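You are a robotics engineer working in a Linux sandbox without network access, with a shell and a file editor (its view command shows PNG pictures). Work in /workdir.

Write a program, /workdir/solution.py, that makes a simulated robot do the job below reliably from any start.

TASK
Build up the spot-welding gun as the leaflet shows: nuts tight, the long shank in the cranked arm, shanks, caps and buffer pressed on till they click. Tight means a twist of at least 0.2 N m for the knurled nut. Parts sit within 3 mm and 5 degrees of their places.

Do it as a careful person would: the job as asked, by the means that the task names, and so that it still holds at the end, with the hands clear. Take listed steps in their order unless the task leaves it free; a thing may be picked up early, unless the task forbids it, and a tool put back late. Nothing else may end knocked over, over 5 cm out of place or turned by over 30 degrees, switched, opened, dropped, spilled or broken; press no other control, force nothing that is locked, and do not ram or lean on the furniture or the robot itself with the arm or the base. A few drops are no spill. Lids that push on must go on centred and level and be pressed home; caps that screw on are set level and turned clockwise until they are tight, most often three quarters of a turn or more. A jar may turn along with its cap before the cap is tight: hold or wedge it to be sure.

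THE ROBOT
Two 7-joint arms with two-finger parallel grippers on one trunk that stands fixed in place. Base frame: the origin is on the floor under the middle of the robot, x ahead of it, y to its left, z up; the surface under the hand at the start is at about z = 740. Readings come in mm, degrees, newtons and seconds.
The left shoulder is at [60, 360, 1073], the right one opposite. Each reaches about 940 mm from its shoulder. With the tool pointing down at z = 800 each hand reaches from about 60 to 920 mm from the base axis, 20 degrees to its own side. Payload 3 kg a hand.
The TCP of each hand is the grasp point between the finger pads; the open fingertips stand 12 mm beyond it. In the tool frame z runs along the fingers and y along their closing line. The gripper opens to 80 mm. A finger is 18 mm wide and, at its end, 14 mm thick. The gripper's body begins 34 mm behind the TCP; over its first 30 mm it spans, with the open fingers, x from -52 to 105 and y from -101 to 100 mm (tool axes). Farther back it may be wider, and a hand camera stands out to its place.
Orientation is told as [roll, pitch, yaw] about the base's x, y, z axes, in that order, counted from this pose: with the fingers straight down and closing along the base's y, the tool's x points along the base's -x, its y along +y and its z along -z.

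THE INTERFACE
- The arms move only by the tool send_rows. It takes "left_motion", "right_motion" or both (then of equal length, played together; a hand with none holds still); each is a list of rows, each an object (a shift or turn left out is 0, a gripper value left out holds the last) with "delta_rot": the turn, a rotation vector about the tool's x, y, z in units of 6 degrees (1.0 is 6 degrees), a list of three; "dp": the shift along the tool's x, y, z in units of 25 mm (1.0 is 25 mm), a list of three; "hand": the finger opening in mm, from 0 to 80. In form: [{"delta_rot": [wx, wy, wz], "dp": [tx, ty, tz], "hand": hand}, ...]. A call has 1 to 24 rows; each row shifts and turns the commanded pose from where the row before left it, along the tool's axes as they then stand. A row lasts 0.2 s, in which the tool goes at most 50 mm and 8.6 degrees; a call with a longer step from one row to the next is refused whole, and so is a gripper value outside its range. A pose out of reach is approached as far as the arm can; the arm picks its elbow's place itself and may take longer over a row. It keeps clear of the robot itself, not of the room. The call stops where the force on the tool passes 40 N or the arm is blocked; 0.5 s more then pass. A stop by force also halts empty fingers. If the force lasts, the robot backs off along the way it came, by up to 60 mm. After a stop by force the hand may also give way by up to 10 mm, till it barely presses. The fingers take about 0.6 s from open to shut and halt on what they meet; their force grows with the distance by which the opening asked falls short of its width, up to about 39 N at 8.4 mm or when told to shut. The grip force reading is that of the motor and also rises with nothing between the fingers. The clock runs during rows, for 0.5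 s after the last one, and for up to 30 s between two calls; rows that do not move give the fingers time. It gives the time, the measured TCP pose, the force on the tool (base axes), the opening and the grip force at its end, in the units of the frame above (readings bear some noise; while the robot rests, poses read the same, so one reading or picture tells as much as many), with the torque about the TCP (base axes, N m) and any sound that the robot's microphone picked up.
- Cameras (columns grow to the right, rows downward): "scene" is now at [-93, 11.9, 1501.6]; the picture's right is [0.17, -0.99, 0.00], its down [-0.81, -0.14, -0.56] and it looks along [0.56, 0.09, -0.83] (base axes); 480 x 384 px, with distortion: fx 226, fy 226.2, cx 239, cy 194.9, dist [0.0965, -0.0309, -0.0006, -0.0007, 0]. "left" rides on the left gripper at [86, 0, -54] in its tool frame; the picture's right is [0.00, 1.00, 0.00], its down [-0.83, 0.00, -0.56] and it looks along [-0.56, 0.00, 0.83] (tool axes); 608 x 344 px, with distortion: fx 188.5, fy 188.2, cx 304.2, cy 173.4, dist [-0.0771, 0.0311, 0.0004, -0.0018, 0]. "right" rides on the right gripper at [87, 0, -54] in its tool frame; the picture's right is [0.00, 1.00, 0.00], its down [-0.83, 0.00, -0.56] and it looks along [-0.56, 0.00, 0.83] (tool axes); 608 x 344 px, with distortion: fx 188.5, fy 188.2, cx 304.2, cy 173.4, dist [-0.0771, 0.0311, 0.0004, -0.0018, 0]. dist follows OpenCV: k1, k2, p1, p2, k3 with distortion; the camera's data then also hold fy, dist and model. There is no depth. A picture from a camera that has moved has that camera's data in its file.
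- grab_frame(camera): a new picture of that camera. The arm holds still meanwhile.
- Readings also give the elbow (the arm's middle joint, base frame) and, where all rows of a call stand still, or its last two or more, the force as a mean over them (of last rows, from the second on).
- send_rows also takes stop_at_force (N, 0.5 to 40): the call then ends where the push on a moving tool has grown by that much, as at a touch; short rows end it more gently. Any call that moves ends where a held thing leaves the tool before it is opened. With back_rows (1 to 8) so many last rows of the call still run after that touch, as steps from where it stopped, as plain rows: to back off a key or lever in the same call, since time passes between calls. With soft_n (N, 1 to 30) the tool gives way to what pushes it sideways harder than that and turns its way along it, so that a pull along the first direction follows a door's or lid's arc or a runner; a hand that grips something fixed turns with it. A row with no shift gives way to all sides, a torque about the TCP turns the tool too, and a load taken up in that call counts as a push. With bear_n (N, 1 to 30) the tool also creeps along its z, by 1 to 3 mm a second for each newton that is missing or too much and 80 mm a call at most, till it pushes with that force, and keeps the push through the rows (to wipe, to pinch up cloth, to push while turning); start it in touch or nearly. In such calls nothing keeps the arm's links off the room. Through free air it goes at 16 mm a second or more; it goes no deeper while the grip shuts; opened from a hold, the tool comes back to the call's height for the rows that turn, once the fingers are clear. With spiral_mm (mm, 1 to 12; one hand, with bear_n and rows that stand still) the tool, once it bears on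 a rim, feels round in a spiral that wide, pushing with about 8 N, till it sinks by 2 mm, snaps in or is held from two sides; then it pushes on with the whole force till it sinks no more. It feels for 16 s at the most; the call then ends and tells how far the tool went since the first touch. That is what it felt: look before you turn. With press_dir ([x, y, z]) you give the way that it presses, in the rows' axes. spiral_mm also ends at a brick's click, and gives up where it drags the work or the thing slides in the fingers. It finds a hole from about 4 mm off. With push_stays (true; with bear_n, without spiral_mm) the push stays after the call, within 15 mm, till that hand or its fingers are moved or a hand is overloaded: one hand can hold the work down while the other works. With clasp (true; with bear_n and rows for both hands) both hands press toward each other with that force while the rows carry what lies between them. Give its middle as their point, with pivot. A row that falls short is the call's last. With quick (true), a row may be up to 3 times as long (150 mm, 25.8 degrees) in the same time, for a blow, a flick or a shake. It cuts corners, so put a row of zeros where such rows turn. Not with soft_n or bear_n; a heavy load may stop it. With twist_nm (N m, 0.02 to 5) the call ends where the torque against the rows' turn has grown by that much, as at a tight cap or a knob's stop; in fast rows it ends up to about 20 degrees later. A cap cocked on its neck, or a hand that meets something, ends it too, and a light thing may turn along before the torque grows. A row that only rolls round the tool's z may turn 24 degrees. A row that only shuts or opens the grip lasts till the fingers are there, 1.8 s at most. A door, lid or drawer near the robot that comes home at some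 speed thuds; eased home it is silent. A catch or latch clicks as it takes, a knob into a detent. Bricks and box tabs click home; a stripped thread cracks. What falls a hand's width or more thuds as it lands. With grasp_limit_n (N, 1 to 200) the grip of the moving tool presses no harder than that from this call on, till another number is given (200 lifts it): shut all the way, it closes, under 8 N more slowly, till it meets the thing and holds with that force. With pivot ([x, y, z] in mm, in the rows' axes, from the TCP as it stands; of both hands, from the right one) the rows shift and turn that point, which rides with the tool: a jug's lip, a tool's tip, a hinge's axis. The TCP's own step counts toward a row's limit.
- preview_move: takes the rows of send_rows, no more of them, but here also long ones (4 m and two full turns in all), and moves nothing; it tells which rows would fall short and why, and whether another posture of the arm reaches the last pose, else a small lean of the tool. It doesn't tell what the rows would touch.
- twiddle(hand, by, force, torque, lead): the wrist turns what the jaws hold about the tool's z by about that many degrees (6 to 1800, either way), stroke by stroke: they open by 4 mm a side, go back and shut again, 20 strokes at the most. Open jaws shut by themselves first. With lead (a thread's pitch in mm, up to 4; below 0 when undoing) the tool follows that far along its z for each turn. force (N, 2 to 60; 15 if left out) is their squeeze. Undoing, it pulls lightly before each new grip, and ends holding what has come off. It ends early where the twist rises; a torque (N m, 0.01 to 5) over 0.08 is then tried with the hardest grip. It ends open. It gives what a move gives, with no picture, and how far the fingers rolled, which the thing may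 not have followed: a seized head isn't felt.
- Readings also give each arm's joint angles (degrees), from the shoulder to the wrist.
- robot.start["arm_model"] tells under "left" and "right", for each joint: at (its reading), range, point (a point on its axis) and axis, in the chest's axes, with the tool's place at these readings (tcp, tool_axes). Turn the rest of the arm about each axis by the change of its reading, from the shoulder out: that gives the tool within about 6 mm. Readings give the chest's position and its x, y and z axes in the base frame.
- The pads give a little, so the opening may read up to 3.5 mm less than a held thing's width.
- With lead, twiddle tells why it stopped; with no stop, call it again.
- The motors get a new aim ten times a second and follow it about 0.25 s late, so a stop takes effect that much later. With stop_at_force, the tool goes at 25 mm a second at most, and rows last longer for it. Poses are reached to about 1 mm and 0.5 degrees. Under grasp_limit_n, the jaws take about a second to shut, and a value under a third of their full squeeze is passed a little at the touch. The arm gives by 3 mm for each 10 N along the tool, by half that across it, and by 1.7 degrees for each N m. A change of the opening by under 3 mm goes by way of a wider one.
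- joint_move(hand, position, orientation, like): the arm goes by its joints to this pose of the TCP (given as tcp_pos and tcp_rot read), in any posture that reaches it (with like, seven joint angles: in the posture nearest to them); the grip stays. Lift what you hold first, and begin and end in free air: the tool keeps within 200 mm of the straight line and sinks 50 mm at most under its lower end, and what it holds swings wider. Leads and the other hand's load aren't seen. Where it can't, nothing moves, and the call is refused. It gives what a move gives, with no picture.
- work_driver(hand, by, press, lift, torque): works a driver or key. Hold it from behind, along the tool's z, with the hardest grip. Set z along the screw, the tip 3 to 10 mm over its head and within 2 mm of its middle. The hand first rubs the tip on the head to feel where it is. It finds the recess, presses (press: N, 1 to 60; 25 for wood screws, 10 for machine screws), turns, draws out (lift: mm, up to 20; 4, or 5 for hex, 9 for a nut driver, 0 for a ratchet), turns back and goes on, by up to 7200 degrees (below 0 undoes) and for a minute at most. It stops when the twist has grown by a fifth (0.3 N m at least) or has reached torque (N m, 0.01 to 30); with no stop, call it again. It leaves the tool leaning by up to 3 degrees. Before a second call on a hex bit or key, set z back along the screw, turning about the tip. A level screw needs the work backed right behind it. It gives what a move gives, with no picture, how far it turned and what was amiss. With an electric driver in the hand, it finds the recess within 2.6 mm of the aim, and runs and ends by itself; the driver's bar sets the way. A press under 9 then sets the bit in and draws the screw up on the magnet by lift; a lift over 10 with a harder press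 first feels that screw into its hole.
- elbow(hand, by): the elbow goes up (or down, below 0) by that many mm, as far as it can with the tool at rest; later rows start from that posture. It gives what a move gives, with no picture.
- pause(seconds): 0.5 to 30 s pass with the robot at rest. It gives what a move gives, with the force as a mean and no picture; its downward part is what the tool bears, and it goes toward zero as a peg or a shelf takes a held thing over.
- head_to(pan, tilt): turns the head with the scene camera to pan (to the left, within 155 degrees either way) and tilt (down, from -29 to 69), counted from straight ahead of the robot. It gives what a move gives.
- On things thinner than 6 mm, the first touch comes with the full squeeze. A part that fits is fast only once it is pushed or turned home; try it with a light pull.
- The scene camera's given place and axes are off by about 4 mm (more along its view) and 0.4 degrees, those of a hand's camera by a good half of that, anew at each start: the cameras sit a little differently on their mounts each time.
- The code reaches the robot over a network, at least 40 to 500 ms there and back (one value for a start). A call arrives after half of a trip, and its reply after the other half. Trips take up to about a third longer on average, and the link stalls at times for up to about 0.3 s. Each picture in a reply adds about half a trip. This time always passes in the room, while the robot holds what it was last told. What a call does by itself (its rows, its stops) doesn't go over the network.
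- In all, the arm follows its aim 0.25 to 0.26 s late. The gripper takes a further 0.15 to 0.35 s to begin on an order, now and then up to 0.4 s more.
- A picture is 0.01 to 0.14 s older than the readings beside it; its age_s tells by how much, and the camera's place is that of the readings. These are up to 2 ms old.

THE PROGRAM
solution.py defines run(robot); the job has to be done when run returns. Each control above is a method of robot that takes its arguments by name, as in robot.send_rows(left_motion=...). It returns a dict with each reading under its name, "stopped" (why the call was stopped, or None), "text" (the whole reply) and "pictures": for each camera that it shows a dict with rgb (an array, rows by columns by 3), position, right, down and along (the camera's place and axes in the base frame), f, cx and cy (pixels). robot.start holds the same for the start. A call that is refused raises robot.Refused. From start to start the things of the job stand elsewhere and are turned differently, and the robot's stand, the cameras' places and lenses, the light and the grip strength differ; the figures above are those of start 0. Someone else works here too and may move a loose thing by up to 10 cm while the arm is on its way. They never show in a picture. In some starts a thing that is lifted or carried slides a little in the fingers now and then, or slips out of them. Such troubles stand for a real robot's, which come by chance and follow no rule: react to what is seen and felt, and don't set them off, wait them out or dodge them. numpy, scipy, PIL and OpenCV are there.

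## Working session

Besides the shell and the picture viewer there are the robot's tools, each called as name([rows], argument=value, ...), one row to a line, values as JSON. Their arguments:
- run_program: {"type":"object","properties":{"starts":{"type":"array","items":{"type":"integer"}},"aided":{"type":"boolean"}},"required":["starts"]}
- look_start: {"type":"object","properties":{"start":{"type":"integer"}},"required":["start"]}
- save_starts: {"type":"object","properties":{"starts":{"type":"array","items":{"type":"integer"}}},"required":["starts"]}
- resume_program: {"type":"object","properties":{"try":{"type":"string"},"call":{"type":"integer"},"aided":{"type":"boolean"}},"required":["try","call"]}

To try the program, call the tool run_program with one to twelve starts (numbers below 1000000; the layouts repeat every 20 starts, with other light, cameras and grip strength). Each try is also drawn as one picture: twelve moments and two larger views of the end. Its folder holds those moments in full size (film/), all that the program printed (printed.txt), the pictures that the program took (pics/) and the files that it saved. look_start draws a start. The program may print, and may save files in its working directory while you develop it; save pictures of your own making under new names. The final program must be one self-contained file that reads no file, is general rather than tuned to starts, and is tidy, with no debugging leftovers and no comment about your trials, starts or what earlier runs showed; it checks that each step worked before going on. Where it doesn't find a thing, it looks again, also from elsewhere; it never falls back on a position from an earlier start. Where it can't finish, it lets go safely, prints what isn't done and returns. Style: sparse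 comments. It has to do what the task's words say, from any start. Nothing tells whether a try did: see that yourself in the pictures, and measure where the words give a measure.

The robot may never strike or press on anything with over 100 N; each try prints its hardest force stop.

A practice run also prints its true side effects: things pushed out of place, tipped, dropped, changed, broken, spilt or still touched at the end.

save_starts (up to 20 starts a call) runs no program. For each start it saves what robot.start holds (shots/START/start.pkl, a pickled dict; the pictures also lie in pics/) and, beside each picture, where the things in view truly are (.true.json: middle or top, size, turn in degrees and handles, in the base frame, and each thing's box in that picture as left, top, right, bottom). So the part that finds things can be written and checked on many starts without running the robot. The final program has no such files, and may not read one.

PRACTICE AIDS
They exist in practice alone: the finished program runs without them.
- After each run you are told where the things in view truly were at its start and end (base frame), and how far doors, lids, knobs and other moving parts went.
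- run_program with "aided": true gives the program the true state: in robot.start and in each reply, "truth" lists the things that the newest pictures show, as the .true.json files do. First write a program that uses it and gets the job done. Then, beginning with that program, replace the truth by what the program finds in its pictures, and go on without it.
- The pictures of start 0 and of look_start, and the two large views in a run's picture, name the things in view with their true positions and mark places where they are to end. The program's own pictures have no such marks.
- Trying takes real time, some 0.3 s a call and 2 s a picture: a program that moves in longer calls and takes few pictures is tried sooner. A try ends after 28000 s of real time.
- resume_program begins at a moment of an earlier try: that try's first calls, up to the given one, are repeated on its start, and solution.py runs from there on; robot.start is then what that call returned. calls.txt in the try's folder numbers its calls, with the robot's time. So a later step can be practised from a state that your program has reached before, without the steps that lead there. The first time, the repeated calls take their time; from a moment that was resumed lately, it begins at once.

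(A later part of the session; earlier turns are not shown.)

```bash
cd /workdir && cat src/c_view.py src/d_arm.py
```

```text
# ---------------------------------------------------------------- pictures and model fitting

class View:
    """A picture with its camera. `mount` corrects the camera's given pose."""

    def __init__(self, pic, mount=None, masks=()):
        self.img = cv2.GaussianBlur(np.asarray(pic['rgb'], np.float32), (0, 0), 0.6)
        self.size = np.array(self.img.shape[1::-1])
        self.f = np.array([pic['f'], pic.get('fy', pic['f'])], float)
        self.c = np.array([pic['cx'], pic['cy']], float)
        self.dist = np.array(pic.get('dist', np.zeros(5)), float)
        u, _, v = np.linalg.svd(np.array([pic['right'], pic['down'], pic['along']], float).T)
        self.given = shift(pic['position'])
        self.given[:3, :3] = u @ v
        self.T = self.given if mount is None else self.given @ mount
        self.masks = list(masks)
        self.balance, self.paints = None, {}

    @property
    def eye(self):
        return self.T[:3, 3]

    def pixels(self, C):
        """Pixels of points given in the camera's frame."""
        xy = C[..., :2] / np.maximum(C[..., 2:], 0.2 * norm(C)[..., None])
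        k1, k2, p1, p2, k3 = self.dist
        x, y, r2 = xy[..., 0], xy[..., 1], np.minimum((xy ** 2).sum(-1), 4.5)
        g = 1 + r2 * (k1 + r2 * (k2 + r2 * k3))
        bent = [x * g + 2 * p1 * x * y + p2 * (r2 + 2 * x * x), y * g + p1 * (r2 + 2 * y * y) + 2 * p2 * x * y]
        return np.stack(bent, -1) * self.f + self.c

    def project(self, P):
        return self.pixels(apply(inv(self.T), P))

    def rays(self, uv):
        K = np.array([[self.f[0], 0, self.c[0]], [0, self.f[1], self.c[1]], [0, 0, 1]])
        uv = np.asarray(uv, float).reshape(-1, 1, 2)
        xy = cv2.undistortPointsIter(uv, K, self.dist, None, None, (3, 30, 1e-6)).reshape(-1, 2)
        return unit(np.c_[xy, np.ones(len(xy))] @ self.T[:3, :3].T)

    def on_level(self, uv, z):
        d = self.rays(uv)
        return self.eye + d * ((z - self.eye[2]) / np.minimum(d[:, 2], -0.02))[:, None]

    def sample(self, uv, img=None):
        uv = np.asarray(uv, np.float32)
        img = self.img if img is None else img
        count = uv.size // 2
        flat = np.resize(uv, (count // 1024 + 1, min(count + 1, 1024), 2))
        out = cv2.remap(img, flat, None, cv2.INTER_LINEAR, borderMode=cv2.BORDER_REPLICATE)
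        return out.reshape((-1,) + img.shape[2:])[:count].reshape(uv.shape[:-1] + img.shape[2:])

    def sees(self, P, others=(), border=3):
        """Which points lie in the picture with none of the (shape, pose) pairs in front of them."""
        uv = self.project(P)
        ok = ((uv > border) & (uv < self.size - 1 - border)).all(1) & ((P - self.eye) @ self.T[:3, 2] > 10)
        for shape, T in self.masks + list(others):
            if ok.any():
                back = inv(T)
                ok[ok] = ~shape.blocks(apply(back, self.eye), apply(back, P[ok]))
        return ok

    def edge_profiles(self, P, T, reach):
        """Colour contrast across the model's edges, at half-pixel steps out to +-reach."""
        uv = self.project(P)
        along = unit(self.project(P + 0.2 * T) - uv)
        across = along[:, ::-1] * (1, -1)
        steps = np.arange(-2 * reach - 2, 2 * reach + 3) / 2
        line = uv[:, None] + steps[:, None] * across[:, None]
        colour = np.mean([self.sample(line + k * along[:, None]) for k in (-1, 0, 1)], 0)
        slope = norm(colour[:, 2:] - colour[:, :-2])
        return uv, across, steps[1:-1], slope, slope / (norm(colour.mean(1))[:, None] + 40)

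    def find_edges(self, P, T, reach):
        """For each model edge point: the pixel of the likeliest picture edge, its normal and a weight."""
        uv, across, steps, slope, contrast = self.edge_profiles(P, T, reach)
        peak = (slope[:, 1:-1] >= slope[:, :-2]) & (slope[:, 1:-1] > slope[:, 2:])
        strength = contrast[:, 1:-1] / (contrast[:, 1:-1] + 0.12) * peak
        k = (strength * np.exp(-0.5 * (steps[1:-1] / reach) ** 2)).argmax(1)
        i = np.arange(len(P))
        a, b, c = slope[i, k], slope[i, k + 1], slope[i, k + 2]
        offset = steps[k + 1] + 0.25 * np.clip((a - c) / np.minimum(a - 2 * b + c, -1e-6), -1, 1)
        return uv + offset[:, None] * across, across, np.maximum(strength[i, k] - 0.1, 0)


def seen_edges(view, shape, T, others=(), most=500):
    index = shape.visible_edges(apply(inv(T), view.eye))
    index = index[view.sees(apply(T, shape.P[index]), others)]
    return index[np.linspace(0, len(index) - 1, min(most, len(index))).astype(int)]


def align(scene, spread, reaches, others=()):
    """Fits parameters so that model edges fall on picture edges.

    scene(x) lists (view, camera pose, shape, pose); spread is the prior's width for each parameter.
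    """
    x = np.zeros(len(spread))
    prior = np.diag(1 / np.asarray(spread, float) ** 2)
    for reach in reaches:
        found = []
        for view, camera, shape, T in scene(x):
            view.T = camera
            index = seen_edges(view, shape, T, others)
            edges = len(index) and view.find_edges(apply(T, shape.P[index]), shape.T[index] @ T[:3, :3].T, reach)
            found.append((index, edges))
        if sum(len(index) for index, _ in found) < 10:
            break

        def misfit(x):
            return np.concatenate([((view.pixels(apply(inv(camera) @ T, shape.P[index])) - e[0]) * e[1]).sum(1)
                                   for (view, camera, shape, T), (index, e) in zip(scene(x), found) if e])

        weight = np.concatenate([e[2] for _, e in found if e])
        r = misfit(x)
        J = np.transpose([(misfit(x + 0.01 * d) - r) / 0.01 for d in np.eye(len(x))])
        step = np.zeros(len(x))
        for _ in range(6):
            w = weight / (1 + ((r + J @ step) / (0.3 * reach)) ** 2)
            step = -np.linalg.solve(J.T @ (J * w[:, None]) + prior, J.T @ (w * r) + prior @ x)
        x = x + step
    return x


def fit(views, shape, T, spread, reaches=(4, 3, 2, 1.5, 1.5), others=(), about=None):
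    """Refines a pose. spread: the doubt in x, y, z and in the turns about them; 0 keeps one fixed."""
    spread = np.asarray(spread, float)
    free = np.flatnonzero(spread)
    frame = shift(apply(T, shape.centre)) if about is None else about
    local = inv(frame) @ T

    def posed(x):
        v = np.zeros(6)
        v[free] = x
        return frame @ twist(v) @ local

    return posed(align(lambda x: [(v, v.T, shape, posed(x)) for v in views], spread[free], reaches, others))


def edge_score(views, shape, T, others=()):
    """The share of the model's edges that the pictures confirm, and how many were in sight."""
    hits = []
    for view in views:
        index = seen_edges(view, shape, T, others)
        if len(index):
            P = apply(T, shape.P[index])
            uv, across, weight = view.find_edges(P, shape.T[index] @ T[:3, :3].T, 2)
            hits.append(np.minimum(weight / 0.25, 1) * np.exp(-(norm(uv - view.project(P)) / 0.9) ** 2))
    return (np.concatenate(hits).mean(), sum(map(len, hits))) if hits else (0.0, 0)


# ---------------------------------------------------------------- the arms

DOWN = turn(Y, 180)
CAMERA = np.array([86.0, 0, -54])


def tool_pose(position, yaw=0, pitch=0):
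    return shift(position) @ turn(Z, yaw) @ turn(Y, pitch) @ DOWN


@functools.cache
def hand_shape(gap):
    return Shape(finger_solids(gap) + HAND_BODY[:1])


@functools.cache
def hand_bulk(gap):
    return Bulk([(s, np.eye(4)) for s in (finger_solids(gap) if gap is not None else []) + HAND_BODY])


def eased(pose, step):
    """Poses along a way, slow at both ends and at most a step or 8 degrees apart."""
    probe = [pose(t) for t in np.linspace(0, 1, 9)]
    steps = [inv(a) @ b for a, b in zip(probe, probe[1:])]
    n = int(8 * max(max(norm(s[:3, 3]) / step, norm(rotvec(s)) / 8) for s in steps)) + 1
    shares = np.cumsum([0.5] + [1] * (n - 1) + [0.5]) / n if n > 1 else [1]
    return [pose(t) for t in shares]


def straight(A, B, step):
    return eased(lambda t: between(A, B, t), step)


class Arm:
    def __init__(self, robot, name):
        self.robot, self.name = robot, name
        self.side = 1 if name == 'left' else -1
        self.shoulder = np.array(robot.start['chest position']) + (60, 360 * self.side, 0)
        self.mount = np.eye(4)
        self.offsets = []
        self.note(robot.start)
        self.aim = self.pose

    def note(self, reply):
        self.reply = reply
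        self.pose = shift(reply[self.name + '_tcp_pos'])
        self.pose[:3, :3] = Rotation.from_euler('xyz', reply[self.name + '_tcp_rot'], degrees=True).as_matrix() @ DOWN[:3, :3]
        self.gap = reply[self.name + '_finger_gap']
        self.force = np.array(reply[self.name + '_force'])
        self.joints = np.array(reply[self.name + '_joint angles'])
        return reply

    def call(self, control, **arguments):
        self.note(getattr(self.robot, control)(hand=self.name, **arguments))
        self.aim = self.pose
        return self.reply

    def posture(self, T):
        """With the elbow up: the wrist's distance from the shoulder, the arm's heading and the hand's roll."""
        axis = T[:3, 2]
        flange = T[:3, 3] - 207 * axis - self.shoulder
        forearm = unit(flange * (1, 1, 0))
        for _ in range(3):
            back = unit(forearm @ axis * axis - forearm)
            wrist = flange + 88 * back
            d = np.clip(norm(wrist), 70, 719)
            dip = np.arccos((d * d + 392.8 ** 2 - 326.6 ** 2) / (2 * d * 392.8)) + np.radians(12.1)
            dip -= np.arcsin(wrist[2] / norm(wrist))
            forearm = np.cos(dip) * unit(wrist * (1, 1, 0)) - np.sin(dip) * Z
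        roll = np.degrees(np.arctan2(np.cross(T[:3, 0], back) @ axis, T[:3, 0] @ back))
        return norm(wrist), heading(wrist), wrap(roll + 45 * self.side) - 45 * self.side

    def strain(self, T):
        """0 for an easy pose, up to 1 at the limits of the arm; above 1 it is out of reach."""
        distance, _, roll = self.posture(T)
        return max(0, (distance - 620) / 82, (300 - distance) / 65, (abs(roll + 45 * self.side) - 110) / 38)

    def awkwardness(self, T):
        return 0.3 * (self.posture(T)[2] / 90) ** 2

    def polar(self, T):
        """Radius and heading from the shoulder, and the hand's yaw, counted so that the wrist can follow it."""
        d = T[:3, 3] - self.shoulder
        yaw = heading(T[:3, 1]) - 90
        return np.array([norm(d[:2]), heading(d), heading(d) + wrap(yaw - heading(d) + 45 * self.side) - 45 * self.side])

    def arc(self, A, B, inward=0):
        """The tool's poses on a swing about the shoulder, as a function of the share of the way."""
        a, b = self.polar(A), self.polar(B)
        A0, B0 = turn(Z, -a[2]) @ A, turn(Z, -b[2]) @ B

        def pose(t):
            radius, bearing, yaw = a + t * (b - a) - (inward * np.sin(np.pi * t), 0, 0)
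            T = turn(Z, yaw) @ between(A0, B0, t)
            T[:2, 3] = apply(turn(Z, bearing), radius * X)[:2] + self.shoulder[:2]
            return T
        return pose

    def send(self, path, gap=None, **options):
        """Plays one row for each tool pose of the path."""
        for i in range(0, len(path), 24):
            rows = []
            for T in path[i:i + 24]:
                step = inv(self.aim) @ T
                rows.append({'dp': (step[:3, 3] / 25).round(5).tolist(), 'delta_rot': (rotvec(step) / 6).round(5).tolist()})
                if gap is not None:
                    rows[-1]['hand'] = float(np.clip(gap, 0, 80))
                self.aim = T
            self.note(self.robot.send_rows(**{self.name + '_motion': rows}, **options))
            if self.reply['stopped'] or 'bear_n' in options or 'soft_n' in options:
                self.aim = self.pose
            if self.reply['stopped']:
                return False
        return True

    def line(self, goal, step=30, gap=None, **options):
        return self.send(straight(self.aim, goal, step), gap, **options)

    def settle(self, goal, within=0.4, tries=6):
        """Steps on until the readings, not only the command, are at the goal across the tool."""
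        for _ in range(tries):
            error = goal[:3, 3] - self.pose[:3, 3]
            if norm(error * (1, 1, 0.4)) < within:
                break
            self.line(shift(0.8 * error) @ self.aim)

    def grip(self, gap, **options):
        self.send([self.aim] * 2, gap, **options)

    def look(self):
        view = View(self.robot.grab_frame(camera=self.name)['pictures'][self.name], self.mount)
        self.offsets.append(inv(view.given) @ self.pose)
        # The camera's place is steadier than the tool's reading, so the tool's pose is taken from it.
        offset = shift(np.median([T[:3, 3] for T in self.offsets], 0))
        offset[:3, :3] = Rotation.from_matrix([T[:3, :3] for T in self.offsets]).mean().as_matrix()
        view.tool = view.given @ offset
        view.masks = [(hand_shape(round(self.gap) + 1), view.tool)]
        view.arm = self
        return view
```

```bash
cd /workdir && cat src/e_plan.py src/f_move.py src/g_find.py
```

```text
# ---------------------------------------------------------------- the bench and the ways to take hold of things

def at(x, y, z, yaw=0):
    return shift(x, y, z) @ turn(Z, yaw)


# Where a part is pinched: the point, the closing line (None on a round part), the width there,
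# how far the fingertips may go past the point, and a cost for the less handy ones.
HOLDS = {
    'straight arm': [((x, 0, 10), Y, 16, 7, abs(x + 65) / 20) for x in (-65, -50, -80, -95)],
    'clamp plate': [((x, 0, 5), Y, 24, 4, abs(x) / 12) for x in (0, -12, 12, -22, 22)],
    'nut': [((0, 0, 10), None, 25.2, 6, 0)],
    'buffer': [((0, 0, 11), None, 18, 7, 0)],
    'washer': [((0, 0, 2.4), None, 34, 2, 0)],
    'sleeve': [((0, 0, 21), None, 19.6, 8, 0), ((0, 0, 25), None, 19.6, 4, 1.5)],
    'cranked arm': [((-0.874 * s, 0.486 * s, 10), np.array([0.486, 0.874, 0]), 37.4 - s / 8, 7, abs(s - 48) / 10) for s in (48, 41, 56)],
    'large bush': [((0, 0, 22), None, 30, 4, 0)],
    'small bush': [((0, 0, 12), None, 20, 4, 0)],
    'pin': [((0, 0, 33), None, 18, 4, 0)],
    'side plate': [((x, 0, 5), Y, 32, 4, abs(x) / 12) for x in (0, -12, 12, -24, 24)],
    'shunt': [((-87, 10.3, 7), unit(np.array([0.69, 0.72, 0])), 14, 5.5, 0), ((-76, 3.7, 7), unit(np.array([0.34, 0.94, 0])), 14, 5.5, 0.5),
              ((-94, 20.7, 7), unit(np.array([0.93, 0.37, 0])), 14, 5.5, 0.5)],
    'short shank': [((0, 0, 27), None, 16, 4, 0)],
    'long shank': [((0, 0, 33), None, 16, 4, 0)],
    'cap': [((0, 0, 8), None, 16, 4, 0)],
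}
ROUND = {name for name, holds in HOLDS.items() if holds[0][1] is None}
TWO_WAY = {'clamp plate', 'side plate'}
DROPS = {'washer': (0, 8, 14), 'sleeve': (0, 6), 'large bush': (3,), 'small bush': (3,), 'pin': (1,)}
PITCHES = (0, 10, -10, 20, -20, 30, 40, 50)


class Part:
    def __init__(self, name, pose):
        self.name, self.shape, self.pose = name, SHAPES[name], pose
        self.fitted = False

    @property
    def centre(self):
        return apply(self.pose, self.shape.centre)

    @property
    def floor(self):
        return apply(self.pose, self.shape.points)[:, 2].min()


class Bench:
    def __init__(self, gun, tray, leaflet):
        self.gun, self.tray, self.leaflet = gun, tray, leaflet
        self.level = gun[2, 3]
        self.parts = []

    def things(self, without=None):
        fixed = [(GUN, self.gun), (TRAY, self.tray), (LEAFLET, self.leaflet)]
        return fixed + [(p.shape, p.pose) for p in self.parts if p is not without]

    def obstacles(self, near, reach, without=None, above=0):
        """The solids within reach of a point that stand higher than a level."""
        placed = [(s, T) for shape, T in self.things(without) for s in shape.solids
                  if norm(apply(T, s.centre) - near) < reach + s.radius and apply(T, s.points)[:, 2].max() > above]
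        return Bulk(placed or [(LEAFLET.solids[0], self.leaflet)])


def spun_to(pose, direction):
    """The pose of a round part, turned about its own axis till its y lies toward the direction."""
    return pose @ turn(Z, heading(direction @ pose[:3, :3]) - 90)


def crowding(clearance, least=1.0):
    return np.inf if clearance < least else 4 * (max(0, 9 - clearance) / 8) ** 2


def effort(arm, T):
    strain = arm.strain(T)
    return np.inf if strain > 1 else 3 * strain ** 2


class Grip:
    """One way to take a part: the tool's pose, the opening on the way in, and the part's pose in the tool."""

    def __init__(self, arm, part, tool, width, cost, key):
        self.arm, self.part, self.tool, self.width, self.cost, self.key = arm, part, tool, width, cost, key
        self.held = inv(tool) @ (spun_to(part.pose, tool[:3, 1]) if part.name in ROUND else part.pose)
        self.opening = width + 12


def grips(arms, part):
    axis, floor = part.pose[:3, 2], part.floor
    for k, (point, closing, width, past, cost) in enumerate(HOLDS[part.name]):
        point = apply(part.pose, point)
        if closing is not None:
            yaws = heading(part.pose[:3, :3] @ closing) + np.array([-90, 90])
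        elif abs(axis[2]) > 0.9:
            yaws = range(0, 360, 15)
        else:
            yaws = heading(axis) + np.array([0, 180])
        for yaw, pitch in itertools.product(yaws, PITCHES):
            slant = np.radians(abs(pitch))
            depth = min(past, (point[2] - floor - 0.7 - 9 * np.sin(slant)) / np.cos(slant))
            if depth > -1:
                tool = tool_pose(point, yaw, pitch) @ shift(0, 0, depth - 12)
                for arm in arms:
                    total = cost + effort(arm, tool) + (pitch / 25) ** 2 + (pitch < 0) * 0.3 + (past - depth) / 4
                    if total < np.inf:
                        same = 0 if closing is None and abs(axis[2]) > 0.9 else yaw
                        yield Grip(arm, part, tool, width, total, (arm.name, k, pitch, same))


def room_cost(around, floor, tool, width, slack):
    """The cost of the hand's nearness to other things, and the widest of the openings that is safe there."""
    best = np.inf, width + slack[-1]
    if hand_bulk(None).lowest(tool) > floor + 3:
        for extra in slack:
            cost = crowding(around.clearance(hand_bulk(round(width + extra)), tool)) + (slack[0] - extra) / 6
            best = min(best, (cost, width + extra))
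            if cost < 0.5:
                break
    return best


def ways_in(grip, target):
    spins = range(0, 360, 15) if grip.part.name in ROUND else (0, 180) if grip.part.name in TWO_WAY else (0,)
    return [target @ turn(Z, spin) @ inv(grip.held) for spin in spins]


def best_way_in(bench, grip, target, around):
    options = []
    for tool in ways_in(grip, target):
        lean = angle_between(tool[:3, 2], -Z)
        if lean < 75 and abs(tool[2, 1]) < 0.55:
            options.append((effort(grip.arm, tool) + (lean / 45) ** 2 + 6 * abs(tool[2, 1]) + grip.arm.awkwardness(tool), tool))
    best = np.inf, None
    for cost, tool in sorted(options, key=lambda o: o[0]):
        if cost >= best[0]:
            break
        for drop in DROPS.get(grip.part.name, (0,)):
            if cost + drop / 8 < best[0]:
                raised = shift(0, 0, drop) @ tool
                total = cost + drop / 8 + room_cost(around, bench.level, shift(0, 0, 2) @ raised, grip.width, (7,))[0] / 2
                if total < best[0]:
                    best = total, raised
    return best


def plan_direct(bench, arms, part, target):
    """The best grip that both lifts the part and brings it to the target: (cost, grip, tool pose at the target)."""
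    here = bench.obstacles(part.centre, 260, part, part.floor + 1)
    there = bench.obstacles(target[:3, 3], 330, part)
    ways, best = {}, (np.inf, None, None)
    for grip in sorted(grips(arms, part), key=lambda g: g.cost):
        if grip.cost >= best[0]:
            break
        if grip.key not in ways:
            ways[grip.key] = best_way_in(bench, grip, target, there)
        cost = grip.cost + ways[grip.key][0] + grip.arm.awkwardness(grip.tool)
        if cost < best[0]:
            room, grip.opening = room_cost(here, part.floor, grip.tool, grip.width, (14, 9, 5))
            if cost + room < best[0]:
                best = cost + room, grip, ways[grip.key][1]
    return best


def at_height(T, z):
    return shift(0, 0, z - T[2, 3]) @ T


def route(bench, arm, goal, gap, load=None, held=None):
    """A way up, round and down to the goal that keeps the hand and its load clear of everything."""
    start = arm.aim
    around = bench.obstacles(goal[:3, 3], 2000, load)
    moving = [(s, np.eye(4)) for s in finger_solids(gap) + HAND_BODY]
    moving = Bulk(moving + ([(s, held) for s in load.shape.solids] if load else []))
    best = -np.inf, None
    for height, inward in sorted(itertools.product((70, 100, 135, 170, 230, 320, 400), (0, 60, 120, -60)),
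                                 key=lambda o: o[0] + 1.5 * abs(o[1])):
        A, B = (at_height(T, max(T[2, 3], bench.level + height)) for T in (start, goal))
        swing = eased(arm.arc(A, B, inward), 42)
        room = min(min(around.clearance(moving, T), moving.lowest(T) - bench.level - 15) for T in [A] + swing)
        room -= 100 * max(0, max(map(arm.strain, swing)) - max(0.9, arm.strain(start), arm.strain(goal)))
        if room > best[0]:
            rise = straight(start, A, 30) if A[2, 3] > start[2, 3] + 1 else []
            sink = straight(B, goal, 30) if B[2, 3] > goal[2, 3] + 1 else []
            best = room, rise + swing + sink
        if room > 18:
            break
    return best[1]


# ---------------------------------------------------------------- finding things

BENCH_LEVEL = 740
HUES = {'red': (0, 13), 'copper': (37, 13), 'brown': (36, 13), 'brass': (76, 13), 'green': (137, 22)}


def ramp(v, low, high):
    return np.clip((v - low) / (high - low), 0, 1)


def level_grid(x0, x1, y0, y1, z, step):
    x, y = np.meshgrid(np.arange(x0, x1 + 1e-6, step), np.arange(y0, y1 + 1e-6, step), indexing='ij')
    return np.stack([x, y, np.full_like(x, z)], -1)


def bench_colour(views):
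    P = level_grid(300, 850, -450, 700, BENCH_LEVEL, 10).reshape(-1, 3)
    colours = np.vstack([v.sample(v.project(P[v.sees(P)])) for v in views if v.sees(P).any()])
    blueness = np.log(colours[:, 2] + 4) - np.log(colours[:, 0] + 4)
    return np.median(colours[blueness > np.percentile(blueness, 60)], 0)


def paint_map(view, paint):
    """How well each pixel matches a paint, with the bench's blue as the white balance."""
    if paint not in view.paints:
        r, g, b = np.log((view.img + 4) / (view.balance + 4)).transpose(2, 0, 1)
        light, u, v = (r + g + b) / 3, r - g - 0.14, g - b - 0.135
        strength = ramp(np.hypot(u, v), 0.12, 0.26)
        blue = ramp(-(u + v) * 0.707, 0.05, 0.13) * (1 - ramp(np.abs(u - v), 0.12, 0.25))
        if paint in HUES:
            hue, width = HUES[paint]
            out = strength * np.exp(-0.5 * (wrap(np.degrees(np.arctan2(v, u)) - hue) / width) ** 4)
        elif paint == 'bench':
            out = blue
        else:
            shade = {'black': ramp(-light, -0.1, 0.15), 'white': ramp(light, 0.3, 0.6), 'silver': ramp(light, -0.1, 0.3)}
            out = (1 - blue) * (1 - strength) * shade.get(paint, 1)
        view.paints[paint] = out.astype(np.float32)
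    return view.paints[paint]


def probe_search(views, probes, poses):
    """The pose at which groups of points (paint, weight, points) fall best on their paints."""
    poses = np.array(poses)
    total = np.zeros(len(poses))
    for view, (paint, weight, P) in itertools.product(views, probes):
        placed = inv(view.T) @ poses
        uv = view.pixels(np.einsum('nij,pj->npi', placed[:, :3, :3], P) + placed[:, None, :3, 3])
        inside = ((uv > 0) & (uv < view.size - 1)).all(-1)
        total += weight * np.where(inside, view.sample(uv, paint_map(view, paint)), 0.3).mean(1)
    return poses[total.argmax()]


def pose_grid(centre, reach, step, turns):
    offsets = level_grid(-reach[0], reach[0], -reach[1], reach[1], 0, step).reshape(-1, 3)
    poses = np.repeat([centre @ turn(Z, a) for a in turns], len(offsets), 0)
    poses[:, :3, 3] += np.tile(offsets, (len(turns), 1))
    return poses


def rim(x0, x1, y0, y1, z=0, spacing=25):
    return outline_mark([(x0, y0, z), (x1, y0, z), (x1, y1, z), (x0, y1, z)], spacing)[0]


def leaflet_points(u, t):
    return np.array([(a, 162 * b, 263 * b) for a in u for b in t])


GUN_PROBES = [('steel', 1, rim(-138, 160, -114, 79, 9)), ('bench', 1, rim(-156, 180, -133, 98)),
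              ('copper', 0.4, np.array([(x, -100, 35) for x in range(-30, 75, 12)] + [(x, -54, 55) for x in (32, 55, 75)]))]
TRAY_PROBES = [('white', 1, rim(-88, 88, -87, 87, 8)), ('white', -1, rim(-104, 104, -103, 103, 4)),
               ('copper', 0.3, np.array([(x, y, 16) for x in CRADLES for y in (-65, -57)]))]
LEAFLET_PROBES = [('white', 1, np.vstack([leaflet_points(range(-200, 201, 25), [0.02]),
                                          leaflet_points((-205, 205), np.arange(0.05, 1, 0.1))])),
                  ('white', -1, np.vstack([leaflet_points(range(-200, 201, 25), [-0.04]),
                                           leaflet_points((-224, 224), np.arange(0.05, 1, 0.1))]))]


def coarse_pose(views, probes, guess, reach, turns):
    T = probe_search(views, probes, pose_grid(guess, reach, 12, range(-turns, turns + 1, 6)))
    return probe_search(views, probes, pose_grid(T, (12, 12), 3, np.arange(-6, 6.1, 1.5)))


def find_fixtures(views):
    gun = coarse_pose(views, GUN_PROBES, at(620, 100, BENCH_LEVEL, -90), (300, 300), 24)
    tray = coarse_pose(views, TRAY_PROBES, gun @ shift(330, 0, 0), (200, 180), 30)
    leaflet = coarse_pose(views, LEAFLET_PROBES, gun @ shift(-40, 160, 0), (90, 200), 24)
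    return gun, tray, leaflet
```

```bash
cd /workdir && cat xh.py x6.py dev.py lay.py tr.py pr.py tl.py g2.py
```

```text
import pickle,time
np.set_printoptions(precision=2,suppress=True,linewidth=170)
class Spy:
    def __init__(s,r): s.r=r; s.start=r.start; s.Refused=r.Refused; s.n=0; s.loud=False
    def __getattr__(s,name):
        def f(**k):
            o=getattr(s.r,name)(**k); s.n+=1
            if name!='grab_frame':
                h=k.get('hand') or ('left' if 'left_motion' in k else 'right')
                extra={a:str(b)[:150] for a,b in o.items() if not a.startswith(('left','right','chest','head','text','pictures','clock','stops so','truth')) and b}
                if s.loud or extra: print(f"  [{s.n}] {name} {({a:b for a,b in k.items() if 'motion' not in a and a not in('hand','press_dir')})} t{o['clock']} {o[h+'_tcp_pos']} r{o[h+'_tcp_rot']} F{o[h+'_force']} M{o[h+'_moment']} gap {o[h+'_finger_gap']} gf {o[h+'_gripper_force']} {extra or ''}".replace(', ',' '))
            return o
        return f
CAL={'left':[1.02,-0.1,-2.04,-0.17,0.09,0.13],'right':[2.21,4.08,-4.75,-0.06,-0.02,0.04]}
OFF={'left':(85.26,-0.25,-54.87),'right':(87.02,0.23,-54.46)}
G0=shift(495.7,89.7,739.6)@turn(Z,-89.95)
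P0=[('straight arm',265.9,142.7,740,-83),('clamp plate',352,302,740,-92),('washer',599,-163,755,0),('cranked arm',401.7,529.1,740,-139),('large bush',502,-93,740,0),('sleeve',337,-248,740,0),('side plate',331,111,740,-83),('small bush',601,-211,748,0),('pin',274,-68,740,0),('shunt',448.5,406.8,740,166),('nut',248,62,740,0),('nut',275,-273,740,0),('nut',268,-182,740,0),('nut',373,-184,740,0),('nut',331,12,740,0),('buffer',395,-393,740,0)]
def bench0():
    b=Bench(G0,at(536.6,-232.8,740,-86.5),at(631,152,740,-91.2)); b.parts=[Part(p[0],at(*p[1:])) for p in P0]
    for n,x,y,s in (('short shank',-72.5,-82.4,-1),('long shank',-25,-31,1),('cap',24,-70.3,-1),('cap',71.5,-50,1)):
        b.parts.append(Part(n,b.tray@shift(x,y,16.3)@turn(X,90*s)))
    return b
def setup(robot):
    r=Spy(robot); L,R=Arm(r,'left'),Arm(r,'right')
    for a in (L,R):
        a.mount=twist(CAL[a.name]); T=shift(OFF[a.name]); T[:3,:3]=np.array([[0,1,0],[-.8274,0,-.5616],[-.5616,0,.8274]]).T
        a.offsets=[inv(T)]*8
    return r,L,R
NP=[0]
def keep(view,tag,items):
    NP[0]+=1; d=dict(view.__dict__); d.pop('arm'); d.pop('masks'); d['img']=d['img'].astype(np.float16)
    pickle.dump((tag,d,view.arm.gap,items),open(f'p{NP[0]:03d}.pkl','wb'))
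STEPS=[('straight arm',at(-6,-100,35),46),('clamp plate',at(-6,-100,55),26),('nut',at(-6,-100,65),16),('buffer',at(*PEG,34.5),13),('washer',at(0,0,30),56),('sleeve',at(64,0,30),56),('cranked arm',at(0,0,35),51),('large bush',at(0,0,35),51),('small bush',at(*LINK,45),10),('pin',at(*LINK,31),28),('side plate',at(32,0,60),26),('nut',at(0,0,70),16),('nut',at(64,0,70),16),('shunt',at(38,-54,55),20),('nut',at(38,-54,59),16),('nut',at(*CRANK_STUD,59),16),
('short shank',shift(-173,-88-15.3,45)@turn(X,-90),15.3),('long shank',shift(-173,24+15.3,45)@turn(X,90),15.3),('cap',shift(-173,-88+14.6,45)@turn(X,-90),7.5),('cap',shift(-173,24-28.6,45)@turn(X,90),7.5)]
def travel(b,a,goal,gap,load=None,held=None):
    a.send(route(b,a,goal,gap,load,held),None if load else gap)
def park(b,a): travel(b,a,tool_pose((330,520*a.side,1000),-20*a.side),30)
def refit(v,p,T,d,others=()):
    rnd=p.name in ROUND and abs(T[2,2])>0.9
    return fit([v],p.shape,T,(d,d,0,0,0,0 if rnd else d),(6,4,3,2,1.5,1.5) if d>2 else (2,1.5,1.5),others)
def take(r,b,g):
    a,p=g.arm,g.part; r.loud=False
    travel(b,a,shift(0,0,45)@g.tool,g.opening)
    v=a.look(); P=refit(v,p,p.pose,3); sc=edge_score([v],p.shape,P); keep(v,'hover',[(p.name,P)])
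    print(p.name,g.key[:3],'seen off',(P-p.pose)[:3,3],'%.2f %d'%sc,'q',a.joints.round())
    if sc[0]<0.4:
        best=max(((edge_score([v],p.shape,Q)[0],Q) for Q in (refit(v,p,shift(x,y,0)@p.pose,5) for x in range(-100,101,12) for y in range(-100,101,12) if v.sees(p.centre[None]+(x,y,0),border=15)[0])),key=lambda o:o[0])
        P=best[1]; print('  searched',best[0],P[:3,3]); p.pose=P; return None
    tool=P@inv(p.pose)@g.tool; p.pose=P
    a.line(shift(0,0,7)@tool); a.settle(shift(0,0,7)@tool,0.8); a.line(shift(0,0,-7)@a.aim,stop_at_force=6); a.grip(0)
    v=a.look(); P=refit(v,p,P,2); keep(v,'grasp',[(p.name,P)])
    if p.name in ROUND: P=spun_to(P,v.tool[:3,1])
    H=inv(v.tool)@P
    print(' grasped %.2f %d'%edge_score([v],p.shape,P),'gap',a.gap,'off',(H@inv(g.held))[:3,3],rotvec(H@inv(g.held)),'F',a.force)
    return H
def bring(r,b,g,H,tool,target,lift):
    a,p=g.arm,g.part; ax=target[:3,2]; rnd=p.name in ROUND
    Q=tool@g.held; drop=(Q-target)[:3,3]@ax; Q=shift(-drop*ax)@Q
    if abs(ax[2])<0.5: travel(b,a,shift(0,0,30)@shift((lift+4)*ax)@Q@inv(H),g.width,p,H); a.line(shift(0,0,-30)@a.aim,15)
    else: travel(b,a,shift((lift+8)*ax)@Q@inv(H),g.width,p,H)
    print('  load F',a.force,'M',a.reply[a.name+'_moment'],'q',a.joints.round())
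    v=a.look(); oth=[(p.shape,v.tool@H)]+[(q.shape,q.pose) for q in b.parts if q.fitted]
    Gs=fit([v],GUN,b.gun,(1,1,0,0,0,0),(2,1.5,1.5),oth)
    P=refit(v,p,v.tool@H,1); P6=fit([v],p.shape,v.tool@H,(1,1,1,2,2,0 if rnd else 1),(2,1.5,1.5)); keep(v,'carry',[(p.name,P)])
    print(' carried: gun off',(Gs-b.gun)[:2,3],'%.2f %d'%edge_score([v],GUN,Gs,oth),'moved',(P-v.tool@H)[:2,3],'6dof',(P6-v.tool@H)[:3,3],rotvec(P6@inv(v.tool@H)),'%.2f %d'%edge_score([v],p.shape,P))
    H=inv(v.tool)@P; goal=shift((Gs-b.gun)[:3,3])@Q@inv(H)
    a.line(shift((lift+2)*ax)@goal); a.settle(shift((lift+2)*ax)@goal); print(' settled',(a.pose-goal)[:3,3],'drop',drop)
    return goal,H,drop
def do(r,b,arms,k,mode=0):
    n,T,lift=STEPS[k]; target=b.gun@T; ax=target[:3,2]
    for _ in range(3):
        ps=[p for p in b.parts if p.name==n and not p.fitted]
        c,g,tool=min([plan_direct(b,arms,p,target) for p in ps[:1]],key=lambda p:p[0]); a=g.arm
        for o in arms:
            if o is not a and o.aim[1,3]*o.side<450: park(b,o)
        H=take(r,b,g)
        if H is not None: break
    goal,H,drop=bring(r,b,g,H,tool,target,lift); r.loud=True
    depth=lambda:print('  depth',(a.pose-goal)[:3,3])
    end=shift(-(lift+3-drop)*ax)@a.aim; a.line(end,8,stop_at_force=5); depth()
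    if (a.pose-goal)[:3,3]@ax>(11 if n=='nut' else drop+2.5):
        v=a.look(); keep(v,'stuck',[(n,v.tool@H)])
        a.send([a.aim]*3,bear_n=25 if k==3 or k>15 else 8,spiral_mm=3,press_dir=(-ax@a.aim[:3,:3]).tolist()); print(a.reply['text'][:300].split('clock')[0]); depth()
    v=a.look(); keep(v,'in',[(n,v.tool@H)])
    if n=='nut': screw(r,b,a,g.part,target)
    r.loud=False
    a.grip(g.width+8); a.line(shift(0,0,35)@a.aim); v=a.look(); keep(v,'end',[(n,target)])
    P=fit([v],g.part.shape,target,(0,0,4,0,0,0)); print('  end z off',(P-target)[2,3].round(1),'%.2f %d'%edge_score([v],g.part.shape,P),'call',r.n)
    g.part.pose=target; g.part.fitted=True

def screw(r,b,a,part,target):
    around=b.obstacles(target[:3,3],300,part); rise=8.7; turned=0; r.loud=False
    a.grip(34)
    az=a.polar(target)[1]-45*a.side; yaws=az+np.arange(-140,141,5)
    for k in range(25):
        best=None
        for bite in (9,6.5,4.5):
            z=max(rise-1,0)+14.6-bite+12
            ok=[around.clearance(hand_bulk(34),tool_pose(target[:3,3]+(0,0,z),y))>1.5 for y in yaws]
            runs=[list(g) for o,g in itertools.groupby(range(len(ok)),ok.__getitem__) if o]
            if runs:
                run=max(runs,key=len)
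                if best is None or len(run)>1.5*len(best[0]): best=run,z,bite
        run,z,bite=best; hi,lo=yaws[run[-1]],yaws[run[0]]; p=target[:3,3]+(0,0,z+1)
        def roll(y0,y1,**o):
            n=int(abs(y1-y0)/23)+1; base=a.aim; return a.send([base@turn(Z,-(y1-y0)*(i+1)/n) for i in range(n)],**o)
        now=a.polar(a.aim)[2]
        if k==0 or not lo-3<now<hi+3:
            a.line(tool_pose(p+(0,0,14),now)); roll(now,hi); a.line(tool_pose(p,hi)); a.settle(tool_pose(p,hi),0.6)
        else: roll(now,hi); a.line(tool_pose(p,hi))
        a.send([a.aim,shift(0,0,-1)@a.aim],21)
        free=roll(hi,lo,twist_nm=0.15); d=hi-a.polar(a.pose)[2]; turned+=d; rise=8.7-turned/360*1.25
        print('  stroke',k,bite,'%.0f of %.0f sum %.0f'%(d,hi-lo,turned),'t',a.reply['clock'],'F',a.force,'M',a.reply[a.name+'_moment'],'gap',a.gap,a.reply[a.name+'_gripper_force'],(a.pose[:3,3]-p))
        if not free:
            r.loud=True
            if a.polar(a.pose)[2]-lo<30: a.grip(34); roll(a.polar(a.aim)[2],hi)
            a.grip(0); base=a.aim; a.send([base@turn(Z,2.0*(i+1)) for i in range(15)],twist_nm=0.35); r.loud=False
            return
        a.send([a.aim],34)
def drag(r,b,a,p,d):
    tool=tool_pose(apply(p.pose,(0,0,9.8+13.5)),heading(p.pose[:3,0])+90,-12)
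    print('drag room',b.obstacles(p.centre,300,p).clearance(hand_bulk(10),tool))
    travel(b,a,shift(0,0,10)@tool,10); r.loud=True
    a.line(shift(0,0,-14)@a.aim,8,stop_at_force=4)
    a.line(shift(d)@a.aim,8,bear_n=6); a.line(shift(0,0,40)@a.aim); p.pose=shift(d)@p.pose
def run(robot):
    r,L,R=setup(robot); b=bench0()
    for n,T,_ in STEPS[:7]:
        p=[p for p in b.parts if p.name==n and not p.fitted][0]; p.pose=b.gun@T; p.fitted=True
    for k in range(7,20):
        if k==10: park(b,L); drag(r,b,R,b.parts[6],(-65,0,0))
        do(r,b,(L,R),k)
import glob as _g,pickle,json,sys,time
for _f in sorted(_g.glob('/workdir/src/[a-y]_*.py')): exec(compile(open(_f).read(),_f,'exec'))
from tl import load,save,sheet,zoom,gam,pk,grid
np.set_printoptions(precision=2,suppress=True,linewidth=170)
def overlay(view,items,s=4,box=None,others=(),g=0.7,pad=14):
    pts=[]
    for shape,T in items:
        idx=seen_edges(view,shape,T,others,5000); pts.append(view.project(apply(T,shape.P[idx])))
    allp=np.vstack(pts)
    if box is None:
        if not len(allp): return np.zeros((10,10,3),np.uint8)
        box=np.r_[np.maximum(allp.min(0)-pad,0),np.minimum(allp.max(0)+pad,view.size)].astype(int)
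    im=gam(zoom(np.clip(view.img,0,255).astype(np.uint8),s,list(box)),g)
    for k,uv in enumerate(pts):
        for p in (uv-box[:2]+.5)*s-.5: cv2.circle(im,(int(p[0]*8),int(p[1]*8)),8,[(0,255,0),(0,255,255),(255,0,255),(255,255,0)][k%4],-1,cv2.LINE_AA,3)
    return im
def lastrun(): return sorted(_g.glob('/workdir/runs/*'))[-1].split('/')[-1]
def kept(run,i):
    tag,d,gap,items=pk(run,i); v=View.__new__(View); v.__dict__.update(d); v.img=v.img.astype(np.float32)
    v.masks=[(hand_shape(round(gap)+1),v.tool)]; return tag,v,items
def show(run,ids=None,cols=4,s=3,box=(224,130,384,290),name='v/a.png'):
    ids=ids or range(1,1+len(_g.glob(f'/workdir/runs/{run}/p[0-9]*.pkl'))); ims=[];lab=[]
    for i in ids:
        tag,v,items=kept(run,i); ims.append(overlay(v,[(SHAPES[n],T) for n,T in items],s,np.array(box))); lab.append(f'{i} {tag}')
    sheet(ims,cols,name,lab)
from tr import *
exec(open('xh.py').read())
FIX=pickle.load(open('fix.pkl','rb'))
def layout(s):
    class Fake: start=pickle.load(open(f'shots/{s}/start.pkl','rb')); Refused=Exception
    r,L,R=setup(Fake); g,tr,lf=FIX[s]
    G=at(496+50*round((g[0,3]-496)/50),90+50*round((g[1,3]-93)/50),740,-90); d=shift(G[:3,3]-g[:3,3])
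    b=Bench(G,d@tr,d@lf); b.parts=[Part(n,T) for n,T in truth(s)]
    for p in b.parts:
        if abs(p.pose[2,2])<0.99: p.pose=shift(0,0,740-p.floor)@p.pose
        if p.name=='washer': b.tray=shift(p.pose[:3,3]*(1,1,0)-apply(b.tray,(-67,66,0))*(1,1,0))@b.tray
    for n,x,y,k in (('short shank',-72.5,-82.4,-1),('long shank',-25,-31,1),('cap',24,-70.3,-1),('cap',71.5,-50,1)):
        b.parts.append(Part(n,b.tray@shift(x,y,16.3)@turn(X,90*k)))
    return b,L,R
from dev import *
TN={'straight copper arm':'straight arm','black clamp plate':'clamp plate','thrust washer':'washer','cranked moving arm':'cranked arm','large pivot bush':'large bush','spacer sleeve':'sleeve','green side plate':'side plate','small link bush':'small bush','link pin':'pin','braided copper shunt':'shunt','knurled nut':'nut','rubber buffer':'buffer'}
def tpose(t):
    n=TN[t['name']]; return n,shift(t['centre'])@turn(Z,t['yaw'])@turn(Y,t['tilt'])@shift(-SHAPES[n].centre)
def truth(s): return [tpose(t) for t in json.load(open(f'shots/{s}/pics/000_scene.true.json'))['things'] if t['name'] in TN]
import sys,re,glob
run=sys.argv[1]; f=glob.glob(f'runs/{run}*/printed.txt')[0]
t=open(f).read()
t=re.sub(r"'stopped in row[^:]*': (\"[^\"]*\"|'[^']*')","",t); t=re.sub(r"the force on the tool changed by as much as was asked[^\"]*","touch",t); t=t.replace("; the commanded pose is now the measured one","")
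L=[l[:260] for l in t.split('\n') if l.strip()]
a,b=(int(sys.argv[2]),int(sys.argv[3])) if len(sys.argv)>2 else (0,None)
print('\n'.join(L[a:b]))
import json,cv2,numpy as np,glob,pickle
def load(path):
    p=json.load(open(path.replace('.png','.json')))
    for k in ('position','right','down','along','dist'): p[k]=np.array(p[k],float)
    p['rgb']=cv2.imread(path)[:,:,::-1].copy()
    return p
def Rc(p):
    R=np.array([p['right'],p['down'],p['along']]); u,_,v=np.linalg.svd(R); return u@v
def K(p): return np.array([[p['f'],0,p['cx']],[0,p['fy'],p['cy']],[0,0,1.]])
def ray(p,uv):
    uv=np.array(uv,float).reshape(-1,1,2)
    n=cv2.undistortPointsIter(uv,K(p),p['dist'],None,None,(3,50,1e-9)).reshape(-1,2)
    d=np.c_[n,np.ones(len(n))]@Rc(p)
    return d/np.linalg.norm(d,axis=1)[:,None]
def onz(p,uv,z):
    d=ray(p,uv); return p['position']+d*((z-p['position'][2])/d[:,2])[:,None]
def proj(p,X):
    X=np.asarray(X,float); c=(X-p['position'])@Rc(p).T
    x=c[...,0]/c[...,2]; y=c[...,1]/c[...,2]; k1,k2,p1,p2,k3=p['dist']
    r2=x*x+y*y; g=1+r2*(k1+r2*(k2+r2*k3))
    return np.stack([p['f']*(x*g+2*p1*x*y+p2*(r2+2*x*x))+p['cx'],p['fy']*(y*g+p1*(r2+2*y*y)+2*p2*x*y)+p['cy']],-1)
def tri(obs):
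    A=np.zeros((3,3));b=np.zeros(3)
    for p,uv in obs:
        d=ray(p,uv)[0];M=np.eye(3)-np.outer(d,d);A+=M;b+=M@p['position']
    X=np.linalg.solve(A,b)
    return X,[float(np.linalg.norm(proj(p,X)-uv)) for p,uv in obs]
def plane_view(p,o,ex,ey,w,h,s):
    "o: point at top-left, ex right, ey down, size in mm, s px/mm"
    u,v=np.meshgrid(np.arange(int(w*s))/s,np.arange(int(h*s))/s)
    X=np.array(o)+u[...,None]*np.array(ex)+v[...,None]*np.array(ey)
    m=proj(p,X).astype(np.float32)
    m[((X-p['position'])@p['along'])<5]=-10
    return cv2.remap(p['rgb'],m[...,0],m[...,1],cv2.INTER_CUBIC)
def save(name,rgb): cv2.imwrite(name,np.ascontiguousarray(rgb[:,:,::-1]))
def pk(run,i): return pickle.load(open(f'runs/{run}/p{i:03d}.pkl','rb'))
def sheet(ims,cols,name,labels=None):
    h=max(i.shape[0] for i in ims); w=max(i.shape[1] for i in ims); out=[]
    for k,i in enumerate(ims):
        o=np.zeros((h,w,3),np.uint8); o[:i.shape[0],:i.shape[1]]=i
        if labels is not None: cv2.putText(o,str(labels[k]),(4,16),0,0.55,(255,255,0),2)
        out.append(o)
    while len(out)%cols: out.append(np.zeros((h,w,3),np.uint8))
    save(name,np.vstack([np.hstack(out[i:i+cols]) for i in range(0,len(out),cols)]))
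def zoom(rgb,s,box=None):
    if box: rgb=rgb[box[1]:box[3],box[0]:box[2]]
    return cv2.resize(rgb,None,fx=s,fy=s,interpolation=cv2.INTER_CUBIC)
def grid(im,x0,y0,s,sx=1,sy=1,step=10):
    "label axes: value at col c is x0+sx*c/s"
    im=im.copy(); o=im.copy(); h,w=im.shape[:2]
    for k in range(-200,200):
        v=k*step
        c=int(round((v-x0)*sx*s)); r=int(round((v-y0)*sy*s))
        if 0<=c<w: cv2.line(o,(c,0),(c,h),(0,255,255),1); cv2.putText(im,str(v),(c+1,10),0,0.35,(255,255,0),1);cv2.putText(o,str(v),(c+1,10),0,0.35,(255,255,0),1)
        if 0<=r<h: cv2.line(o,(0,r),(w,r),(0,255,255),1); cv2.putText(im,str(v),(1,r-1),0,0.35,(255,255,0),1);cv2.putText(o,str(v),(1,r-1),0,0.35,(255,255,0),1)
    return cv2.addWeighted(im,0.75,o,0.25,0)
def gam(im,g=0.7): return (255*(im/255.)**g).astype(np.uint8)
from dev import *
cal=pickle.load(open('cal0.pkl','rb'))
def V(i):
    d=pk('004_start0',i); v=View(d[2],twist(cal[d[1]])); v.hand=d[1]; v.size=np.array([608,218]); return v
def V3(n,h='left'):
    v=View(load(f'runs/003_start0/pics/{n}_{h}.png'),twist(cal[h])); v.hand=h; v.size=np.array([608,218]); return v
FV=[V(i) for i in list(range(1,8))+list(range(25,30))]+[V3(n) for n in ('032','034','036','039','041','043','045','048','050','052','054','057')]
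def refine(views,make,p0,T,name='',others=(),reaches=(3,2,1.5,1.5),fixed=()):
    "fit the dimensions of make(*p) by coordinate-free finite differences on vertex motion"
    p=np.array(p0,float)
    for reach in reaches:
        sh=make(*p); J=[];r=[];w=[]
        moved=[]
        for d in np.eye(len(p)):
            s2=make(*(p+0.02*d))
            from scipy.spatial import cKDTree
            dd,k=cKDTree(np.c_[s2.P,s2.N1+s2.N2]).query(np.c_[sh.P,sh.N1+sh.N2]); m=(s2.P[k]-sh.P); m[dd>0.1]=0; moved.append(m/0.02)
        for v in views:
            idx=seen_edges(v,sh,T,others)
            if not len(idx): continue
            P=apply(T,sh.P[idx]); uv,ac,we=v.find_edges(P,sh.T[idx]@T[:3,:3].T,reach); u0=v.project(P)
            r.append(((u0-uv)*ac).sum(1)); w.append(we)
            J.append(np.array([((v.project(P+0.01*m[idx]@T[:3,:3].T)-u0)*ac).sum(1)/0.01 for m in moved]).T)
        J=np.vstack(J);r=np.concatenate(r);w0=np.concatenate(w);st=np.zeros(len(p))
        J[:,list(fixed)]=0
        for _ in range(8):
            w=w0/(1+((r+J@st)/(0.3*reach))**2); st=-np.linalg.solve(J.T@(J*w[:,None])+np.eye(len(p))*0.05,J.T@(w*r))
        p+=st
    print(f'{name:10s}',p.round(2).tolist(),'score %.2f %d'%edge_score(views,make(*p),T,others))
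    return p
S=lambda *a,marks=():Shape([Solid(x) for x in a],marks)
```

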